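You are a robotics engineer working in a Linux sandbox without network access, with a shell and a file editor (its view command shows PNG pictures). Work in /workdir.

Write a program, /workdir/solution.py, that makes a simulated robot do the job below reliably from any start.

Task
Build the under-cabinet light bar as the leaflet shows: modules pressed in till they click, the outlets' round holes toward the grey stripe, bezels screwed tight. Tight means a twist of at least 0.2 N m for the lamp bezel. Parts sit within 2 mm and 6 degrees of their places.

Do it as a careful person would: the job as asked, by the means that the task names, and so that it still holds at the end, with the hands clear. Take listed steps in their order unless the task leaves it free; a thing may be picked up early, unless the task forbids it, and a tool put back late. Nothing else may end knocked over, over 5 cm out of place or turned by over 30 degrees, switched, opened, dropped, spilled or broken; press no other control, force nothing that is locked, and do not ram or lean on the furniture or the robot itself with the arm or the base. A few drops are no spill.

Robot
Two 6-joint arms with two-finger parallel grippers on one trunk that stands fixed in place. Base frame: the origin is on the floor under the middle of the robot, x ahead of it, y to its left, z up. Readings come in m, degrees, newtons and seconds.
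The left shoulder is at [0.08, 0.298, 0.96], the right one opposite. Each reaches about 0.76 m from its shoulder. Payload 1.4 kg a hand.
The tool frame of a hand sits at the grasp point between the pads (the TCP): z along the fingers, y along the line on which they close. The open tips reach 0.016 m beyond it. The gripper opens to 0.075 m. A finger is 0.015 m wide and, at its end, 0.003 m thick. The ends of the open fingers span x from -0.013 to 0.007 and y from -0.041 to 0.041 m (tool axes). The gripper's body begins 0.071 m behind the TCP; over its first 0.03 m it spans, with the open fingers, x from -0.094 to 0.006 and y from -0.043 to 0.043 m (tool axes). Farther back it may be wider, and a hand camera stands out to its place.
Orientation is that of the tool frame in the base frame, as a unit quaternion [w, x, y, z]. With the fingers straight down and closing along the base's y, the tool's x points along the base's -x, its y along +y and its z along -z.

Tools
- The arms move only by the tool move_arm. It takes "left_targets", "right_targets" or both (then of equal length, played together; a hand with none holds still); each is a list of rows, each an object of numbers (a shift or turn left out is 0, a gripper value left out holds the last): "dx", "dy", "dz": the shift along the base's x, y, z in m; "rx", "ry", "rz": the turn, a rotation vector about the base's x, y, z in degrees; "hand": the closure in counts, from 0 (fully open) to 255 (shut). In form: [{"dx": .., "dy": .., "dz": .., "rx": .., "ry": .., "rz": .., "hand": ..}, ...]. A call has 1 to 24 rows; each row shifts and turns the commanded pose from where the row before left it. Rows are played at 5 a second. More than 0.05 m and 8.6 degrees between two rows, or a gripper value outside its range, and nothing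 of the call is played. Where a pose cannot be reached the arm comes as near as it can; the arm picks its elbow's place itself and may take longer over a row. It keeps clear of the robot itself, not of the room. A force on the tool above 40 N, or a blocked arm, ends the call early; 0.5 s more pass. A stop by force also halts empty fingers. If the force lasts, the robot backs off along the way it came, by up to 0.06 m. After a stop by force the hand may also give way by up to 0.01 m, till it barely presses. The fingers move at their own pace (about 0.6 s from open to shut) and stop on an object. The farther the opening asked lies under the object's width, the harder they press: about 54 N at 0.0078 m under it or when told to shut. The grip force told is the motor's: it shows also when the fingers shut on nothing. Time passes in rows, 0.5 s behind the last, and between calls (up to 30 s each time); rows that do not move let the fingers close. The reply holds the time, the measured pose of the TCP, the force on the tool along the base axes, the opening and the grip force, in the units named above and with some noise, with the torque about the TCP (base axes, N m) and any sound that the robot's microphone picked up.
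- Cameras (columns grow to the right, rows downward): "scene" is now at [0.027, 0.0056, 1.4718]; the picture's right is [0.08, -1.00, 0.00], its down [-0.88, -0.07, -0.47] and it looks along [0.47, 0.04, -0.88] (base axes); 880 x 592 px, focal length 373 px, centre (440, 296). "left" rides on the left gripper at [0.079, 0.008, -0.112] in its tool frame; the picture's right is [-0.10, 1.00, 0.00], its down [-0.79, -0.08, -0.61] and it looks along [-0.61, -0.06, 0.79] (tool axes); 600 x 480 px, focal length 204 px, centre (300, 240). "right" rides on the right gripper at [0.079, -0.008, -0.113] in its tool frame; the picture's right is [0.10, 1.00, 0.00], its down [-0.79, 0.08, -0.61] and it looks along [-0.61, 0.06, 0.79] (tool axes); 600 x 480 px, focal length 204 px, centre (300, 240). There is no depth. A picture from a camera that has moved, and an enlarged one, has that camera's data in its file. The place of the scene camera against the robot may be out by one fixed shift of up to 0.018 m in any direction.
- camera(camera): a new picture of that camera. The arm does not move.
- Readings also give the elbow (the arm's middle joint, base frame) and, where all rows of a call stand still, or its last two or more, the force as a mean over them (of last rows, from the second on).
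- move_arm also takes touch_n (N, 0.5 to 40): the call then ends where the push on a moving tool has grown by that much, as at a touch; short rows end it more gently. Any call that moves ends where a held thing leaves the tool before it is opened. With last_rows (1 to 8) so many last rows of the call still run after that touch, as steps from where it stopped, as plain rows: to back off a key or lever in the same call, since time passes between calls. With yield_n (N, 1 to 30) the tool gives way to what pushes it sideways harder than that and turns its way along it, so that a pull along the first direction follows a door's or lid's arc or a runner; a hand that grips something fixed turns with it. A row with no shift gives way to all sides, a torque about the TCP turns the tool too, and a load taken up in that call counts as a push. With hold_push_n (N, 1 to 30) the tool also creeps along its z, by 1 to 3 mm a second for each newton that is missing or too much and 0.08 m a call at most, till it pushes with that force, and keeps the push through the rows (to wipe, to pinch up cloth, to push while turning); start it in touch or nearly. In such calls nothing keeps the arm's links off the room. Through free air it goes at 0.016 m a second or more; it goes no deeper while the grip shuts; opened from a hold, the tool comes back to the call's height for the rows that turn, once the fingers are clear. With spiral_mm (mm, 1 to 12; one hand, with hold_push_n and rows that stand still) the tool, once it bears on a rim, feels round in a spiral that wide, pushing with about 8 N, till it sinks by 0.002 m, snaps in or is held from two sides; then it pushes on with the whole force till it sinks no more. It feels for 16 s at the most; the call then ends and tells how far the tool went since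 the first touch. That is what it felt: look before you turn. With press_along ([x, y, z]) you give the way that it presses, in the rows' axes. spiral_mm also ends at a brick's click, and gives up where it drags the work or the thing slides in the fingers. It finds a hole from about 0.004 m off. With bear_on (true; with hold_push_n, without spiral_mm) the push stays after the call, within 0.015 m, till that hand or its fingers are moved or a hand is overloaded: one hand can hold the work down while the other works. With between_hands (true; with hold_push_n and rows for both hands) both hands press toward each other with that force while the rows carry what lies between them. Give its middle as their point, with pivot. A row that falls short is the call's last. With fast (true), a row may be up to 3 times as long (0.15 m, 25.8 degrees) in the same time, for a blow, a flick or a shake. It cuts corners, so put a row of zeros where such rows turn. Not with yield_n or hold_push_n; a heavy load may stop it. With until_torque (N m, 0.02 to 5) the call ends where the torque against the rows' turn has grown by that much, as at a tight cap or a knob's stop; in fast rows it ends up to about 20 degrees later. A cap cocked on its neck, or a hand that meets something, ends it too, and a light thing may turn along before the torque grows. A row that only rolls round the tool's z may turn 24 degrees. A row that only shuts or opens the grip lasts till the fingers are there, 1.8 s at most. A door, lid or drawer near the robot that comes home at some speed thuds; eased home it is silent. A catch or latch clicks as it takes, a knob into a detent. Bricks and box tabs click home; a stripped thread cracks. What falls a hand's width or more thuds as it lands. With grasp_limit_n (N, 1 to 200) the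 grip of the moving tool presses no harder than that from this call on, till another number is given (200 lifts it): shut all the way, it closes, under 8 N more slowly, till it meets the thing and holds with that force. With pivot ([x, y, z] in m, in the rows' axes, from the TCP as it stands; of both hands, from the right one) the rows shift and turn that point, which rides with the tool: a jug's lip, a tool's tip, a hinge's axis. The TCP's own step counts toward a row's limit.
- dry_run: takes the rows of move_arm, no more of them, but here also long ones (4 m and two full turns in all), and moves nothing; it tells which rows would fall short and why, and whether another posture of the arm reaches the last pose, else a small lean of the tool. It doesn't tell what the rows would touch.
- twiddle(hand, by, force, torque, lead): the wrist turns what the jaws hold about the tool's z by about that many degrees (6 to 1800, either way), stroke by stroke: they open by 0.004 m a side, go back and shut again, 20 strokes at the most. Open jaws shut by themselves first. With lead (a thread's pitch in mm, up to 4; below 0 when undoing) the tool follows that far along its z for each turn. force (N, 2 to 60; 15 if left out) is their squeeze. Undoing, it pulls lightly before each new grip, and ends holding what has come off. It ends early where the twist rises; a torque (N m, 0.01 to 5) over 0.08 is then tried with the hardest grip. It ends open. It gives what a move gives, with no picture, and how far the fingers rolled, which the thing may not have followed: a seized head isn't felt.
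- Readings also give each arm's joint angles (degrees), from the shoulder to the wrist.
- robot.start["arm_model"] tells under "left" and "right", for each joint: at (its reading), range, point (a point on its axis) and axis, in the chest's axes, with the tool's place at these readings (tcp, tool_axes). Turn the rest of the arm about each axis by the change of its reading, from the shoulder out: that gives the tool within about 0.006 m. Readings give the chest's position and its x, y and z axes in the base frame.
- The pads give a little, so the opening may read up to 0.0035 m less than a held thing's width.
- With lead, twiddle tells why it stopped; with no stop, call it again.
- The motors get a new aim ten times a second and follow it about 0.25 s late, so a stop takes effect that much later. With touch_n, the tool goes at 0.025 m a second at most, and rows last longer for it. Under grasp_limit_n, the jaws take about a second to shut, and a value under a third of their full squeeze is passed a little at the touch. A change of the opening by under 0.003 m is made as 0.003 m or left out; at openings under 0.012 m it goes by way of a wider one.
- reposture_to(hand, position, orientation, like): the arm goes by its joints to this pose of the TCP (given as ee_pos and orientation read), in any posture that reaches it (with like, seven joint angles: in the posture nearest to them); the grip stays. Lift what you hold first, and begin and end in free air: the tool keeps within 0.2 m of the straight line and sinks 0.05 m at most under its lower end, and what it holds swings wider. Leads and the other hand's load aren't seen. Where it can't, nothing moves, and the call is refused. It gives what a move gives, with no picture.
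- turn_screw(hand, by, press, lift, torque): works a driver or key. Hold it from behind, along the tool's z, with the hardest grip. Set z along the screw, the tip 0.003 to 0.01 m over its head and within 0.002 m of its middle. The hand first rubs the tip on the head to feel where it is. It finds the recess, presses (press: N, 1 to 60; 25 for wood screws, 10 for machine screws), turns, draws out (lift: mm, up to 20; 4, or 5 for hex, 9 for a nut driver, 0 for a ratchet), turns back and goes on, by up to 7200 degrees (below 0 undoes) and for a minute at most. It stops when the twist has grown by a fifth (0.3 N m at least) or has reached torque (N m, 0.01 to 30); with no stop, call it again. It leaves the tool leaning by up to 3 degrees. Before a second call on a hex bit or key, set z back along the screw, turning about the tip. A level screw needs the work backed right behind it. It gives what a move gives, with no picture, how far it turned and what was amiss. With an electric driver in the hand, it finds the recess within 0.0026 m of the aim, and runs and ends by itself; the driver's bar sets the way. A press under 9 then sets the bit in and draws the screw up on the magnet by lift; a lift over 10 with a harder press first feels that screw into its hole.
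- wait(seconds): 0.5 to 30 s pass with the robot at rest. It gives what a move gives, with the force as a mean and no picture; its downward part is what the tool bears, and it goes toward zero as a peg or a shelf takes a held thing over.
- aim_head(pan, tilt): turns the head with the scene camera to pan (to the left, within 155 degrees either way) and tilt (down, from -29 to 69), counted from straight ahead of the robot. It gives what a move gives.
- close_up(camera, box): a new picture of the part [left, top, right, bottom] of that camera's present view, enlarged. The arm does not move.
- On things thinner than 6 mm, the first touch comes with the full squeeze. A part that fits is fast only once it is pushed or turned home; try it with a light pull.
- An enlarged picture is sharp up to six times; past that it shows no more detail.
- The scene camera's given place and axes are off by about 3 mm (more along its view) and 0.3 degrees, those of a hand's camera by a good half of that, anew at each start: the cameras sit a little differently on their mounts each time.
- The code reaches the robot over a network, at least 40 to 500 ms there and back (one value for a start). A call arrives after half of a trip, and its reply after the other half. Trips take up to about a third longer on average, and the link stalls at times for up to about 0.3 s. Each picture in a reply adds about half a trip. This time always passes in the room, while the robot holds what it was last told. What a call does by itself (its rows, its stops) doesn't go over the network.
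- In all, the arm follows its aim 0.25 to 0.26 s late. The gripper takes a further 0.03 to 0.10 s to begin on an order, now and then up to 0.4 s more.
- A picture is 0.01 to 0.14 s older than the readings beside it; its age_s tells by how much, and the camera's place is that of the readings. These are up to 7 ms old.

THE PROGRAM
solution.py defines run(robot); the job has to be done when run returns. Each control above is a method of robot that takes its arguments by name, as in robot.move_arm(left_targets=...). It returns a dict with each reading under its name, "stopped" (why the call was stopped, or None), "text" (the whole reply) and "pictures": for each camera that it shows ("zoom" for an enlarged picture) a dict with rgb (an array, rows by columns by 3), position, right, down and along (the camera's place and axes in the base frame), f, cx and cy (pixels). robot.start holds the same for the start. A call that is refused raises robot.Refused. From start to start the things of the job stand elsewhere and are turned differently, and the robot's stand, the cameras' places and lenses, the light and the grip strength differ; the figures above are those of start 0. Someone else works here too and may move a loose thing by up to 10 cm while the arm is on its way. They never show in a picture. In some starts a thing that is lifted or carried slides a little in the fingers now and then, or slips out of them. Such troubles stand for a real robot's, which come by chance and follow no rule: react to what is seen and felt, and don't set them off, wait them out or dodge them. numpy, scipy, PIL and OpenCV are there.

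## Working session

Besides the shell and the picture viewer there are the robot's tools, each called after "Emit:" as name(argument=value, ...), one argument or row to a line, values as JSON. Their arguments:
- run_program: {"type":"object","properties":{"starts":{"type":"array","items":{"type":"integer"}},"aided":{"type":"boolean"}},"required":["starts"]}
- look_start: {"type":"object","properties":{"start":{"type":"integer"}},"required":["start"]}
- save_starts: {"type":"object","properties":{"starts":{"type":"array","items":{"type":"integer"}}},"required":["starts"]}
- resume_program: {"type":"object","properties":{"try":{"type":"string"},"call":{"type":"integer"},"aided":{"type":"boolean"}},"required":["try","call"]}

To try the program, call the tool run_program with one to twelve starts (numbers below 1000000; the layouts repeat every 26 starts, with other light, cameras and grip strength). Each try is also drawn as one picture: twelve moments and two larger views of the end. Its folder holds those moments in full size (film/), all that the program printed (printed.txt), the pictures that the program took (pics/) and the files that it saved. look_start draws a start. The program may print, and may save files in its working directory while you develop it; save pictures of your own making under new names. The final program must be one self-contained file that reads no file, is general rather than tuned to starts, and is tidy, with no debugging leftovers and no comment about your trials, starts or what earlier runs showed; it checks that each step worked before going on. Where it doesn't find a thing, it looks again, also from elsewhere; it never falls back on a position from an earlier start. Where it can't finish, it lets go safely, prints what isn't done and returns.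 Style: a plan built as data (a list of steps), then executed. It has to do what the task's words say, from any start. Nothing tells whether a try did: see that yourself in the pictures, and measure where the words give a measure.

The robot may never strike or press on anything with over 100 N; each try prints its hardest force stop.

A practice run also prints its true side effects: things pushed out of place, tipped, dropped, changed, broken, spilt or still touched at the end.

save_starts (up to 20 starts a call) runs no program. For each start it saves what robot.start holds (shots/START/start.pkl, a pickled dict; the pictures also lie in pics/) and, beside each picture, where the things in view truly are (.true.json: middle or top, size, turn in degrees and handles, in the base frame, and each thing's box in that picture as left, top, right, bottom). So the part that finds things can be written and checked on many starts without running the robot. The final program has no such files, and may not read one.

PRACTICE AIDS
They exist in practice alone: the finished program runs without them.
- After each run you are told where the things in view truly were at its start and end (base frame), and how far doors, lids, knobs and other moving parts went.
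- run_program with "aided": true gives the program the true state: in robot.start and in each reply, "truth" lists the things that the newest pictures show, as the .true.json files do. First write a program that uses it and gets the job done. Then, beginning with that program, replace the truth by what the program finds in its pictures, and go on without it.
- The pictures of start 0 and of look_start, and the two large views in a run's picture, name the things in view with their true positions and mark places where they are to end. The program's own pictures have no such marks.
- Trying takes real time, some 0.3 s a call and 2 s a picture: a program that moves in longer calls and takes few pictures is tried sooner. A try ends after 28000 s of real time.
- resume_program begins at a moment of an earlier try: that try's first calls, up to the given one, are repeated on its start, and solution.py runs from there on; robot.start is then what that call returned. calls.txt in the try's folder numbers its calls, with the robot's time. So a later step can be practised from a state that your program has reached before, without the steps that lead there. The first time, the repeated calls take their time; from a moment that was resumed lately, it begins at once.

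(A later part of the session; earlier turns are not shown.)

```bash
cd /workdir && cat src/j_*.py dev/dbg.py dev/build.py
```

```text
# ---------------------------------------------------------------- fitting

SIDE_PUSHES = (1.6, 2.3, 3.0, 3.7, 4.4)
NUDGES = [(0, 0), (0, 0), (-1.5, 1.5), (-1.5, -1.5), (1.5, 0), (-2.5, 0)]
PRESSES = (8, 12, 16, 19, 22, 25, 28, 31, 34)
FEEL = 3.0
TIGHT = 0.3


class Astray(Trouble):
    """A part that was let go isn't in its seat."""


class Fitter(Handler):
    """Fits parts to the housing."""

    @property
    def clicks(self):
        return sum(arm.clicks for arm in self.arms.values())

    def offset(self, arm, seat):
        """The followed part's pose in its seat's axes."""
        tracker = self.tracker
        if tracker.holder == "bar":
            return inverse(seat) @ tracker.part()
        return inverse(tracker.bar() @ seat) @ arm.pose() @ tracker.part()

    def depth(self, arm, seat):
        """How many mm the part still has to sink."""
        return self.offset(arm, seat)[2, 3] / MM

    def within(self, arm, seat, depth, aside=2.5, lean=5):
        """Whether the part is over its seat and no more than so many mm short of it."""
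        offset = self.offset(arm, seat)
        near = -3 * MM < offset[2, 3] < depth * MM and norm(offset[:2, 3]) < aside * MM and lean_of(offset) < lean
        return near and self.tracker.shape is not None

    def look_at_work(self, arm, span=4):
        """Finds the housing and the followed part in one look."""
        tracker = self.tracker
        tracker.loosen(BAR_STATE, NUDGED)
        tracker.loosen(PART_STATE, np.ones(6) * bool(self.held))
        picture, part, housing = self.look(arm, span, wide=True)
        if housing < HOUSING_FOUND:
            raise Trouble("the housing isn't where it was")
        if self.held and part < 0.55:
            self.check_hold(arm)
        elif self.held and self.held.kind == "outlet" and facing("outlet", picture, tracker.seen(picture, "part")) < -0.4:
            raise Trouble("the outlet faces the wrong way")
        return part

    def approach(self, arm, pose):
        if norm((arm.pose() - pose)[:2, 3]) > 15 * MM or apart(arm.pose(), pose)[1] > 12:
            self.travel(arm, pose)
        else:
            arm.go(pose, 6 * MM)

    def still_lies(self, arm, seat, base, others):
        """Tells, with the next part in hand, whether the loose part that it is to cover is in its seat."""
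        tracker = self.tracker
        self.travel(arm, self.tool_for(raised(tracker.bar() @ seat, (ENTRIES[self.held.kind].height + 42) * MM)))
        self.look_at_work(arm)
        probe = tracker.twin()
        probe.built = assembled(others).joined(tracker.shape, inverse(tracker.bar()) @ arm.pose() @ tracker.part())
        probe.follow(SHAPES[base.kind], base.seat, (1, 1, 0.7, 1.5, 1.5, 0), "bar")
        picture = arm.picture(apply(probe.seen(arm.view(), "part"), (0, 0, 0)), 0.04)
        share = probe.fit([picture], "part", 2, least=FOUND)
        offset = inverse(base.seat) @ probe.part()
        led = colours(picture, probe.seen(picture, "bar") @ upright(*base.seat[:2, 3], 0), patch((-4, 4), (-4, 4), 20.6))
        yellow = np.median(tint(led, np.zeros(3))[2])
        shown(probe, [picture], share, 0, False)  #D
        log("  beneath", base.kind, "%.2f yellow %.2f" % (share, yellow), rel(offset))  #D
        covered = base.kind == "reflector" or yellow < 0.22
        return covered and share >= FOUND and norm(offset[:3, 3]) < 2.5 * MM and lean_of(offset) < 5

    def lean_in(self, arm, kind, seat, nudge):
        """Dips one edge of the part into its seat, slides it till it meets the wall, and rights it."""
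        tracker, entry = self.tracker, ENTRIES[kind]
        axes = tracker.bar()[:3, :3]
        lead, inboard = outward(arm.side, tracker.bar() @ seat), np.zeros(3)
        if kind in MODULES:
            lead = axes @ unit(np.sign(lead @ axes) * (1, 1, 0))
        if kind == "cover":
            lead, inboard = axes[:, 0] * np.sign(axes[0, 0]), -np.sign(seat[1, 3]) * axes[:, 1]
        aside = (nudge[0] * lead + nudge[1] * np.cross((0, 0, 1), lead) * (kind != "cover")) * MM

        def tool(lean, back, up, out=0.0):
            pose = raised(tracker.bar() @ seat, entry.height * MM)
            pose = tipped(pose[:3, 3] + lead * entry.reach * MM, lead, lean * LEAN * np.sign(entry.reach)) @ pose
            return self.tool_for(shifted(pose, aside - (back * lead + up * DOWN + out * inboard) * MM))

        def bear(*keys):
            arm.bear(keys, tracker.part()[:3, 3])
            log("  bear", rel(inverse(frame(rotation=seat[:3, :3].T)) @ self.offset(arm, seat) @ frame(rotation=seat[:3, :3].T)), np.round(keys[-1][1], 1))  #D
            return (tool(1, -1, -2) - arm.pose())[:3, 3] * (1, 1, 0) / MM, self.depth(arm, seat)

        self.approach(arm, tool(1, entry.back, 14, 4))
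        self.look_at_work(arm)
        arm.go(tool(1, entry.back, 4, 4), 3 * MM)
        hug = 1.8 * inboard
        if kind == "cover":
            self.settle(arm, tool(1, entry.back, 2.5, 3), (2.5, 2.5, 2))
            arm.play(arm.rows(arm.line(tool(1, entry.back, 2.5)), tracker.part()[:3, 3], hug) + [{}] * 2)
        else:
            arm.go(tool(1, entry.back, -2), 2 * MM, rest=0)
        left, dipped = bear(*[(tool(1, entry.back, -2), hug + share * FEEL * DOWN) for share in (0.3, 0.6, 1)])
        push = 0 * lead
        for strength in SIDE_PUSHES:
            before = left @ lead
            push = lead if kind == "cover" else unit(left + lead * max(1, 4 - before))
            left, depth = bear((tool(1, 0, -2), hug + strength * push + FEEL * DOWN))
            if depth < dipped - 2.5 or left @ lead < -1.2:
                push = 0 * lead
                break
            if depth < dipped - 0.6 and before - 0.5 < left @ lead < 1.5:
                break
        bear(*[(tool(lean, 0, -2), hug + 1.2 * push + FEEL * DOWN) for lean in (0.67, 0.33, 0)])

    def sink(self, arm, kind, seat, rock=0.0):
        """Lets the part down as far as it goes easily, rocking it by so many degrees."""
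        floor, before = ENTRIES[kind].floor, np.inf
        while floor + 1 < self.depth(arm, seat) < before - 0.7:
            before = self.depth(arm, seat)
            pose = raised(self.tracker.bar() @ seat, max(floor, before - 4) * MM)
            ways = [tipped(pose[:3, 3], turn(2, 90 * k)[0], rock) for k in range(4 if rock else 1)] + [np.eye(4)]
            arm.bear([(self.tool_for(way @ pose), (FEEL + 1 + rock) * DOWN) for way in ways], self.tracker.part()[:3, 3])
            log("  sunk", rel(self.offset(arm, seat)), rock)  #D
        arm.relax()
        self.look_at_work(arm)
        log("  in?", rel(self.offset(arm, seat)))  #D

    def insert(self, arm, kind, seat):
        """Brings the held part well into its seat."""
        entry = ENTRIES[kind]
        for nudge in NUDGES:
            self.lean_in(arm, kind, seat, nudge)
            self.sink(arm, kind, seat)
            if not self.within(arm, seat, entry.inside) and self.within(arm, seat, entry.height + 2):
                self.sink(arm, kind, seat, rock=2.5)
            if self.within(arm, seat, entry.inside):
                return
            arm.rise((entry.height + 8 - self.depth(arm, seat)) * MM, 4 * MM)
        raise Trouble(f"the {kind} doesn't go into its seat")

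    def press(self, arm, pose, point, most=PRESSES[-1]):
        """Pushes down harder and harder till there is a click or the arm can do no more."""
        arm.lag[:] = 0
        push, clicks = FEEL * DOWN, self.clicks
        for force in PRESSES:
            harder = arm.firm_push(pose, point, force)
            if self.clicks > clicks or force > most or harder is None:
                break
            if not arm.bear([(pose, (push + harder) / 2), (pose, harder)], point, 2, may_stop=True):
                return
            push = harder
            log("  press", force, push, arm.reply[arm.side + "_ft_force"], (arm.pose() - pose)[:3, 3] * 1000, self.clicks)  #D
        arm.bear([(pose, share * push) for share in (0.6, 0.3, 0)], point, 2)

    def push_home(self, arm, kind, seat, up, most=PRESSES[-1]):
        """Presses a part that stands in its seat, so many mm short of home, with the fingertips."""
        tracker, gap = self.tracker, {"cover": 0, "lamp": 24 * MM}.get(kind, 27 * MM)
        top = {"cover": 30, "lamp": 15.6}.get(kind, 32) * MM
        tip, room = np.array([5, 0, 15.5]) * MM, self.room()
        headings = np.arange(0, 360, 10 if kind in ROUND else 90 if kind in MODULES else 180)
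        angles = np.array(list(itertools.product(headings, np.arange(3, 46, 3))))
        poses = np.array([frame((0, 0, top) - attitude(*pair) @ tip, attitude(*pair)) for pair in angles])
        costs = room.cost(arm.side, raised(tracker.bar() @ seat, 4 * MM) @ poses, gap) + (angles[:, 1] / 20) ** 2
        if costs.min() >= NOWHERE:
            raise Trouble(f"the {kind} can't be pressed")

        def tool(height):
            return raised(tracker.bar() @ seat, height * MM) @ poses[costs.argmin()]

        arm.spread(gap)
        self.approach(arm, tool(up + 16))
        self.look_at_work(arm)
        self.settle(arm, tool(up + 5), (3, 1.5, 3))
        arm.go(tool(up), 3 * MM, rest=0)
        for height in np.arange(up, -2, -2):
            arm.bear([(tool(max(0, height)), 4 * DOWN)], tip)
        log("  tips on", angles[costs.argmin()], (arm.pose() - tool(0))[:3, 3] * 1000)  #D
        self.press(arm, tool(0), tip, most)
        arm.rise(30 * MM)

    def inspect_seat(self, arm, kind, seat, play, good, up=0.0, strict=False):
        """Tells whether a part that was let go is no more than so many mm (good) short of its seat.

        Play is how far it can lie off (mm, degrees). In doubt it is looked at from other sides too;
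        if it isn't found at all, the tracker stops following it.
        """
        tracker, seen, play = self.tracker, False, np.array(play, float)
        others = (pose for side, pose in self.viewpoints(tracker.bar() @ seat) if side == arm.side)
        for pose in itertools.chain([None], itertools.islice(others, 2)):
            if pose is not None:
                arm.spread(OPEN)
                self.travel(arm, pose)
            if seen:
                tracker.loosen(PART_STATE, play / 2)
            else:
                play *= 1 if pose is None else 1.8
                tracker.follow(SHAPES[kind], raised(seat, up * MM), play, "bar")
            share = self.look_at_work(arm, 2 * max(play[:3]))
            log("  sits", rel(self.offset(arm, seat)))  #D
            if share >= (CLEAR if strict else FOUND) and self.within(arm, seat, good, 1.8, 3 if strict else 5):
                return True
            seen |= share >= FOUND and self.depth(arm, seat) > -3
        if not seen:
            tracker.forget()
        return False

    def slide_on(self, arm, kind, seat):
        self.insert(arm, kind, seat)
        self.release(arm)
        arm.rise(30 * MM)
        arm.spread(50 * MM)

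    def push_flush(self, arm, kind, seat):
        for most in (12, 22, 0):
            if self.inspect_seat(arm, kind, seat, (0.4, 0.6, 6, 1, 1, 0.5), 1.2 if most == 12 else 1.9, 2):
                return
            if not self.within(arm, seat, 20, 3):
                raise Astray("the cover isn't on its rail")
            if most:
                self.push_home(arm, kind, seat, max(0, self.depth(arm, seat)), most)
                arm.spread(50 * MM)
        raise Trouble("the cover doesn't sit flush")

    def press_in(self, arm, kind, seat):
        self.insert(arm, kind, seat)
        if not self.clicks:
            self.press(arm, self.tool_for(self.tracker.bar() @ seat), self.tracker.part()[:3, 3])
        self.release(arm, 8 * MM)
        arm.rise(30 * MM)

    def click_home(self, arm, kind, seat):
        sits = self.inspect_seat(arm, kind, seat, (0.5, 0.5, 3, 1, 1, 0.5), 5)
        if not sits and not self.clicks:
            raise Astray(f"the {kind} isn't down in its seat")
        if sits and (not self.clicks or self.depth(arm, seat) > 2.5):
            self.push_home(arm, kind, seat, max(1, self.depth(arm, seat)))
        if not self.clicks:
            raise Trouble(f"the {kind} hasn't clicked")

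    def lay_in(self, arm, kind, seat):
        self.insert(arm, kind, seat)
        arm.bear([(self.tool_for(self.tracker.bar() @ seat), FEEL * DOWN)], self.tracker.part()[:3, 3], 2)
        self.release(arm)
        arm.rise(25 * MM)

    def put_over(self, arm, kind, seat, aside=2.5):
        """Lowers the held part straight till it rests, and lets go."""
        tracker, entry = self.tracker, ENTRIES[kind]

        def above(height):
            return self.tool_for(raised(tracker.bar() @ seat, height * MM))

        for _ in range(4):
            self.approach(arm, above(entry.height + 16))
            self.look_at_work(arm)
            self.settle(arm, above(entry.height + 2), (2, 2, 3))
            arm.go(above(entry.floor + 2), 3 * MM, rest=0)
            arm.bear([(above(entry.floor), force * DOWN) for force in (1, 2, 3)], tracker.part()[:3, 3], 2)
            arm.relax()
            self.look_at_work(arm)
            log("  on?", rel(self.offset(arm, seat)))  #D
            if self.within(arm, seat, entry.inside, aside):
                return self.release(arm, 15 * MM)
            arm.go(above(entry.height + 6), 4 * MM)
        raise Trouble(f"the {kind} doesn't go onto its seat")

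    def lay_on(self, arm, kind, seat):
        self.put_over(arm, kind, seat, 3.5)
        arm.rise(12 * MM)
        self.line_up(arm, seat)

    def swing(self, arm, place, hold):
        """Turns the open fingers round a place on the housing, till they have this pose in its axes."""
        place = self.tracker.bar() @ place
        back = yaw_of(arm.pose() @ inverse(place @ hold))
        angles = np.linspace(back, 0, 2 + int(abs(back) / 7))
        arm.follow([arm.wanted(place @ upright(0, 0, 0, angle) @ hold) for angle in angles])

    def line_up(self, arm, seat):
        """Shuts the fingers lightly round a lamp and what lies on it, from two sides, to set them in line."""
        tracker, place, opening = self.tracker, upright(*seat[:2, 3], 3 * MM), 58 * MM

        def tool(hold, up=0):
            return raised(tracker.bar() @ place, up * MM) @ hold

        headings, tilt = choose_stroke(self.room(), arm.side, "lamp", tracker.bar() @ place, opening)
        first, second = sorted((grasp_pose("lamp", heading, tilt) for heading in headings[:16][[0, -1]]),
                               key=lambda hold: apart(arm.pose(), tool(hold))[1])
        log("  line up", headings[0], headings[-1], tilt)  #D
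        tracker.follow(tracker.shape, seat, (2, 2, 2, 4, 4, 0), "bar")
        arm.spread(opening)
        self.approach(arm, tool(first, 36))
        self.look_at_work(arm)
        self.settle(arm, tool(first, 27), (3, 2.5, 4))
        arm.go(tool(first), 5 * MM)
        for hold in (first, second):
            if hold is second:
                self.swing(arm, place, hold)
            self.settle(arm, tool(hold), (3, 2.5, 2.5))
            arm.shut(6)
            log("  pinched %.1f" % (arm.gap * 1000))  #D
            arm.spread(opening)
        arm.rise(45 * MM)

    def check_lying(self, arm, kind, seat):
        for strict in (True, True, False):
            if self.inspect_seat(arm, kind, seat, (2, 2, 2, 4, 4, 0), 1.8, strict=strict):
                return
            if not strict or not self.within(arm, seat, 8, 6, 15):
                raise Astray(f"the {kind} lies askew")
            self.line_up(arm, seat)

    def screw_tight(self, arm, kind, seat):
        tracker, place, opening = self.tracker, upright(*seat[:2, 3], 3 * MM), 70 * MM
        tracker.follow(SHAPES[kind], place, np.zeros(6), "bar")
        headings, tilt = choose_stroke(self.room(), arm.side, kind, tracker.bar() @ place, opening)
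        log("  stroke", headings[0], headings[-1], tilt)  #D

        def tool(heading):
            return tracker.bar() @ place @ grasp_pose(kind, heading, tilt)

        arm.spread(opening)
        if norm(arm.pose()[:3, 3] - tool(0)[:3, 3]) > 25 * MM:
            self.travel(arm, tool(headings[0]))
        turned, stops = 0.0, 0
        while stops < 2:
            self.swing(arm, place, grasp_pose(kind, headings[0], tilt))
            tracker.loosen(BAR_STATE, (1, 1, 0.3))
            share = tracker.fit([arm.picture()], "bar", 6, least=0.6)
            arm.shut(22)
            if turned > 1700 or abs(arm.gap - width_of(kind, 0)) > 3 * MM:
                raise Astray("the bezel doesn't come tight")
            start, point = arm.pose(), inverse(grasp_pose(kind, 0, tilt))[:3, 3]
            rows = arm.rows([arm.wanted(tool(heading)) for heading in headings[1:]], point, FEEL * DOWN)
            ran = arm.play(rows + [{}], may_stop=True, until_torque=TIGHT)
            angle = -yaw_of(arm.pose() @ inverse(start))
            turned, stops = turned + angle, 0 if ran else stops + 1 if angle < 20 else 1
            log("  turned %.0f" % turned, "%.2f" % share, tracker.state[BAR_STATE], "gap %.1f" % (arm.gap * 1000), arm.reply[arm.side + "_ft_torque"], (arm.pose() - tool(headings[-1]))[:3, 3] * 1000)  #D
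            arm.relax()
            arm.spread(opening)
        arm.rise(35 * MM)
        if not self.inspect_seat(arm, kind, seat, (0.5, 0.5, 3, 2, 2, 0), 1.9):
            raise Trouble("the bezel is stiff before it is down")
"""development helpers, exec'd after the sources"""
import pickle, os, time, glob, sys, traceback
np.set_printoptions(suppress=True, linewidth=250, precision=1)
_dev = {'n': 0, 'robot': None}
def log(*a): print('%4d' % (_dev['robot'].n if _dev['robot'] else 0), *a)
def overlay(tr, picture, whats, up=1.5):
    im = cv2.resize(picture.rgb[:, :, ::-1], None, fx=up, fy=up, interpolation=cv2.INTER_CUBIC)
    for what in whats:
        e = tr.edges(picture, what)
        for u, v in picture.project(e[:, :3]) * up - 0.5:
            cv2.circle(im, (int(u * 16), int(v * 16)), 14, (255, 0, 255) if what == 'part' else (0, 160, 0), -1, cv2.LINE_AA, 4)
    return im
def _name(tag):
    os.makedirs('fits', exist_ok=True); return 'fits/%04d_%s.jpg' % (_dev['robot'].n, tag)
def keep(rgb, tag): cv2.imwrite(_name(tag), rgb[:, :, ::-1], [1, 85])
def shown(tr, pictures, share, housing, wide):
    cv2.imwrite(_name('look'), np.hstack([overlay(tr, p, ['bar', 'part'] if wide else ['part'], 720 / p.size[1]) for p in pictures]), [1, 85])
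    log('  look %.2f' % share, tr.state[PART_STATE], *(['bar %.2f' % housing, tr.state[BAR_STATE]] if wide else []))
def rel(T):
    return np.r_[T[:3, 3] * 1000, rotvec(T[:3, :3]) / DEG].round(1)
class Counted:
    def __init__(self, robot, n=0): self.__dict__.update(robot=robot, n=n, time=0); _dev['robot'] = self
    def __getattr__(self, k):
        v = getattr(self.robot, k)
        if not callable(v) or k == 'Refused': return v
        def call(**a):
            self.__dict__['n'] += 1
            r = v(**a); self.__dict__['time'] = r.get('time_s', self.time)
            for l in r['text'].split('\n'):
                if k == 'move_arm' and not l.startswith(('left_', 'right_', 'left joints', 'right joints', 'chest', 'head', 'time_s', 'truth', 'stops so far')): log('  **', l[:260])
            return r
        return call
def ckpt(cell, name):
    r = cell.robot
    for a in cell.arms.values(): a.reply = {k: v for k, v in a.reply.items() if k != 'pictures'}
    state = dict(n=r.n, start=r.start, tracker=dict(cell.tracker.__dict__), arms={s: {k: v for k, v in a.__dict__.items() if k not in ('robot', 'tracker')} for s, a in cell.arms.items()},
                 cell={k: v for k, v in cell.__dict__.items() if k not in ('robot', 'tracker', 'arms', 'arm', 'plan', 'step')}, side=cell.arm.side, step=cell.step.name)
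    class P(pickle.Pickler):
        def persistent_id(self, o):
            if isinstance(o, Shape):
                for k, s in SHAPES.items():
                    if s is o: return ('shape', k)
            if type(o).__name__ in ('Part', 'Shape', 'Picture'): return ('obj', type(o).__name__, id(o), {k: None if k == '_field' else v for k, v in o.__dict__.items()})
    with open('ck_%s.pkl' % name, 'wb') as f: P(f).dump(state)
    log('CKPT', name, 't=%.0f' % r.time)
    if name == _dev.get('last'): raise SystemExit
def restore(robot, path, Cell=None):
    memo = {}
    class U(pickle.Unpickler):
        def persistent_load(self, p):
            if p[0] == 'shape': return SHAPES[p[1]]
            if p[2] not in memo: memo[p[2]] = object.__new__(globals()[p[1]]); memo[p[2]].__dict__.update(p[3])
            return memo[p[2]]
    state = U(open(path, 'rb')).load()
    r = Counted(robot, state['n']); r.__dict__['start'] = state['start']
    cell = Builder(r, make_plan()); cell.__dict__.update(state['cell']); cell.tracker.__dict__.update(state['tracker'])
    for s, a in cell.arms.items(): a.__dict__.update(state['arms'][s])
    cell.arm = cell.arms[state.get('side', 'left')]
    if 'step' in state: cell.step = next(s for s in cell.plan if s.name == state['step'])
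    else:
        k = 18 - sum(cell.needed.values()); cell.done = {s.name for s in cell.plan[:k]}; cell.informed = cell.calibrated = True; cell.take_stock()
    return cell
def truth(robot, *names, camera='scene'):
    for t in robot.camera(camera=camera).get('truth', []):
        if any(n in t['name'] for n in names): log('   T', t['name'], t['centre'], t['yaw'], t['tilt'], {k: v for k, v in t.items() if k not in ('name', 'centre', 'size', 'yaw', 'tilt', 'foot_top_z', 'box')})
def quiet():
    """keeps the tool's reply short: the log goes to out.txt"""
    sys.stdout = open('out.txt', 'w', buffering=1)
def moves(arm, before, path, rest):
    with open('moves.pkl', 'ab') as f: pickle.dump((_dev['robot'].n, arm.side, before, np.array(path), rest, arm.q, arm.aim, arm.lag, arm.friction), f)
def full(robot, last=None, c=None):
    quiet(); _dev['last'] = last
    try:
        if c is None: c = Builder(Counted(robot), make_plan())
        c.build(); c.withdraw(); log('FINISHED' if not c.open_steps() else 'GAVE UP')
    except SystemExit: pass
    except BaseException:
        print(traceback.format_exc()); ckpt(c, 'end')
    return c
def again(robot, folder, k, last=None):
    return full(robot, last, restore(robot, '/workdir/runs/%s/ck_%s.pkl' % (folder, k)))
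"""python dev/build.py [out]  -> final file;  python dev/build.py --dev 'body of run' -> self-contained file with logs"""
import glob,re,sys
dev='--dev' in sys.argv
out=[]
for f in sorted(glob.glob('/workdir/src/[a-z]_*.py')):
    out.append(''.join(l for l in open(f) if dev or not l.rstrip().endswith('#D')).strip('\n'))
s='\n\n\n'.join(out)+'\n'
if dev:
    body=sys.argv[2] if len(sys.argv)>2 else 'full(robot)'
    s+='\n\n'+open('/workdir/dev/dbg.py').read()+'\n\ndef run(robot):\n'+''.join('    '+l+'\n' for l in body.split('\n'))
else:
    bad=re.findall(r'.*(?<![.\w])(?:log|rel|shown|keep|moves|ckpt)\(.*',s); assert not bad, bad
compile(s,'solution.py','exec')
open(sys.argv[1] if len(sys.argv)>1 and not dev else '/workdir/solution.py','w').write(s); print(len(s.split('\n')),'lines')
```

View /workdir/runs/034_start11/fits/0168_survey.jpg

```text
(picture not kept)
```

```bash
cd /workdir && cat dev/t_findbar.py dev/t_plan.py dev/replay.py dev/load.py dev/sub.py dev/brief.sh
```

```text
exec(open('/workdir/dev/replay.py').read())
import re
class Fake:
    Refused=Exception
def peek(path):
    class U(pickle.Unpickler):
        def persistent_load(self,p):
            if p[0]=='shape': return SHAPES[p[1]]
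            o=object.__new__(globals()[p[1]]); o.__dict__.update(p[3]); return o
    return U(open(path,'rb')).load()
for d in sorted(glob.glob('/workdir/runs/03[02]_start*')):
    cks=[(int(m.group(1)),m.group(2)) for m in re.finditer(r'(\d+) CKPT (\w+)',open(d+'/out.txt').read())]
    scene=sorted(f for f in glob.glob(d+'/pics/*scene.json') if not os.path.basename(f).startswith('000'))[0]
    data=json.load(open(scene)); data['rgb']=np.zeros((10,10,3),np.uint8); whole=Picture('scene',data)
    for f in sorted(glob.glob(d+'/fits/*survey.jpg')):
        n=int(os.path.basename(f)[:4])
        before=[c for c in cks if c[0]<=n]
        if n<100 or not before: continue
        st=peek(d+'/ck_%s.pkl'%before[-1][1]); tr=Tracker(); tr.__dict__.update(st['tracker'])
        k=max(int(c[1]) for c in before if c[1].isdigit())
        built=assembled(make_plan()[:k]); view=overhead([],tr.camera(whole)); view=Picture('map',dict(rgb=cv2.imread(f)[:,:,::-1],f=view.f,cx=view.centre[0],cy=view.centre[1],position=view.read[:3,3],right=view.read[:3,0],down=view.read[:3,1],along=view.read[:3,2]))
        print(os.path.basename(d),n,k,rel(inverse(tr.bar())@find_bar(view,built))[[0,1,5]])
exec(open('/workdir/dev/load.py').read())
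import sys
PLAN = make_plan()
rooms = pickle.load(open('/workdir/dev/rooms.pkl', 'rb')); rng = np.random.default_rng(int(sys.argv[1]))
for s, (bar, P, cl, leaf) in enumerate(rooms):
    t = time.time(); cl = cl.astype(np.float32); parts = [Part(k, p) for k, p in P]; built = BAR; msg = []
    if int(sys.argv[1]):
        for p in parts: p.pose = p.pose @ upright(0, 0, 0, rng.uniform(0, 360))
    for step in PLAN:
        def room(but): return Room(cl, [(built, bar), (LEAFLET, leaf)] + [(SHAPES[o.kind], o.pose) for o in parts if o is not but])
        for hop in range(4):
            opts = []
            for p in parts:
                if p.kind == step.kind:
                    r = room(p); on = direct_costs(r, step, bar); g = choose_grasp(r, p.kind, p.pose, on); opts.append((g.cost - 6 * p.pose[1, 3], id(p), p, g, r, on))
            _, _, p, g, r, on = min(opts)
            if g.cost >= NOWHERE: msg.append('%s:FAIL r%.0f' % (p.kind, 1000 * min(norm(p.pose[:2, 3] - ARM_BASE[a][:2]) for a in SIDES))); break
            sk = skew_of(p.kind, g.heading); gp = grasp_pose(p.kind, g.heading - sk, g.tilt)
            mc = mount_costs(r, g.side, step, bar, np.array([upright(0, 0, 0, a) @ gp for a in np.arange(SYMMETRY[p.kind]) * 360 / SYMMETRY[p.kind]])).min()
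            tag = '%s%s%d' % (p.kind[:3], g.side[0].upper(), g.tilt) + ('[s%d b%d]' % (sk, g.bank) if sk or g.bank else '') + ('(%.0f)' % g.cost if g.cost > 11 else '')
            if mc < DETOUR + (g.tilt / 30) ** 2 + 0.01 and not (sk or g.bank): msg.append(tag + ('m%.0f' % mc if mc > 4 else '')); break
            c, place = choose_spot(r, bar, g.side, p.kind, inverse(gp), on); msg.append(tag + '>' + ('%.0f' % c if c > 6 else ''))
            if place is None: break
            p.pose = place
        parts.remove(p); built = built.joined(SHAPES[step.kind], step.seat)
    print(s, '%.0fs' % (time.time() - t), *msg)
import sys,json,os; sys.path.insert(0,'/workdir/dev')
from t_moves import load
exec(open('/workdir/dev/load.py').read())
class R: pass
def pic_name(d,call):
    names=sorted({f[:-5] for f in os.listdir(d+'/pics') if f.endswith('.json') and not f.startswith('000_') and 'true' not in f},key=lambda n:int(n.split('_')[0]))
    calls=[int(l.split()[0]) for l in open(d+'/calls.txt') if l.split()[-1] in ('camera','close_up')]
    calls=calls[len(calls)-len(names):]
    return names[calls.index(call)]
def pic(d,call,side,tr,lag=None,gap=None):
    name=pic_name(d,call)
    data=json.load(open(f'{d}/pics/{name}.json')); data['rgb']=cv2.imread(f'{d}/pics/{name}.png')[:,:,::-1].copy()
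    p=Picture(side,data)
    if side!='scene': p.hand=(joints(side,p.read@inverse(tr.mounts[side])),lag,gap)
    return p
import glob as _g
for _f in sorted(_g.glob('/workdir/src/[a-z]_*.py')) + ['/workdir/dev/dbg.py']:
    exec(compile(open(_f).read(), _f, 'exec'))
def sub(p, old, new, n=1):
    p = '/workdir/src/' + p; s = open(p).read(); assert old in s, (p, old); open(p, 'w').write(s.replace(old, new, n))
def between(p, a, b, new):
    p = '/workdir/src/' + p; s = open(p).read(); i = s.index(a); j = len(s) if b is None else s.index(b, i); open(p, 'w').write(s[:i] + new + s[j:])
# sh dev/brief.sh RUN : the main events of each start
for d in /workdir/runs/$1_start*; do echo "#### $(basename $d)"; grep -v "^ *[0-9]* *\(look\|settle\|bear\|sunk\|sighted\|shut\|mount\|choose\|set down\|in?\|sits\|press\|turned\|stroke\|tips\|on?\|head:\|=====\|calibrated\|beneath\)\|heard: snap\|torque grew\|CKPT\|^    \|^  File" $d/out.txt | cut -c1-${2:-150}; grep CKPT $d/out.txt | awk '{printf "%s:%s@%s ", $3, substr($4,3), $1}'; echo; done
```

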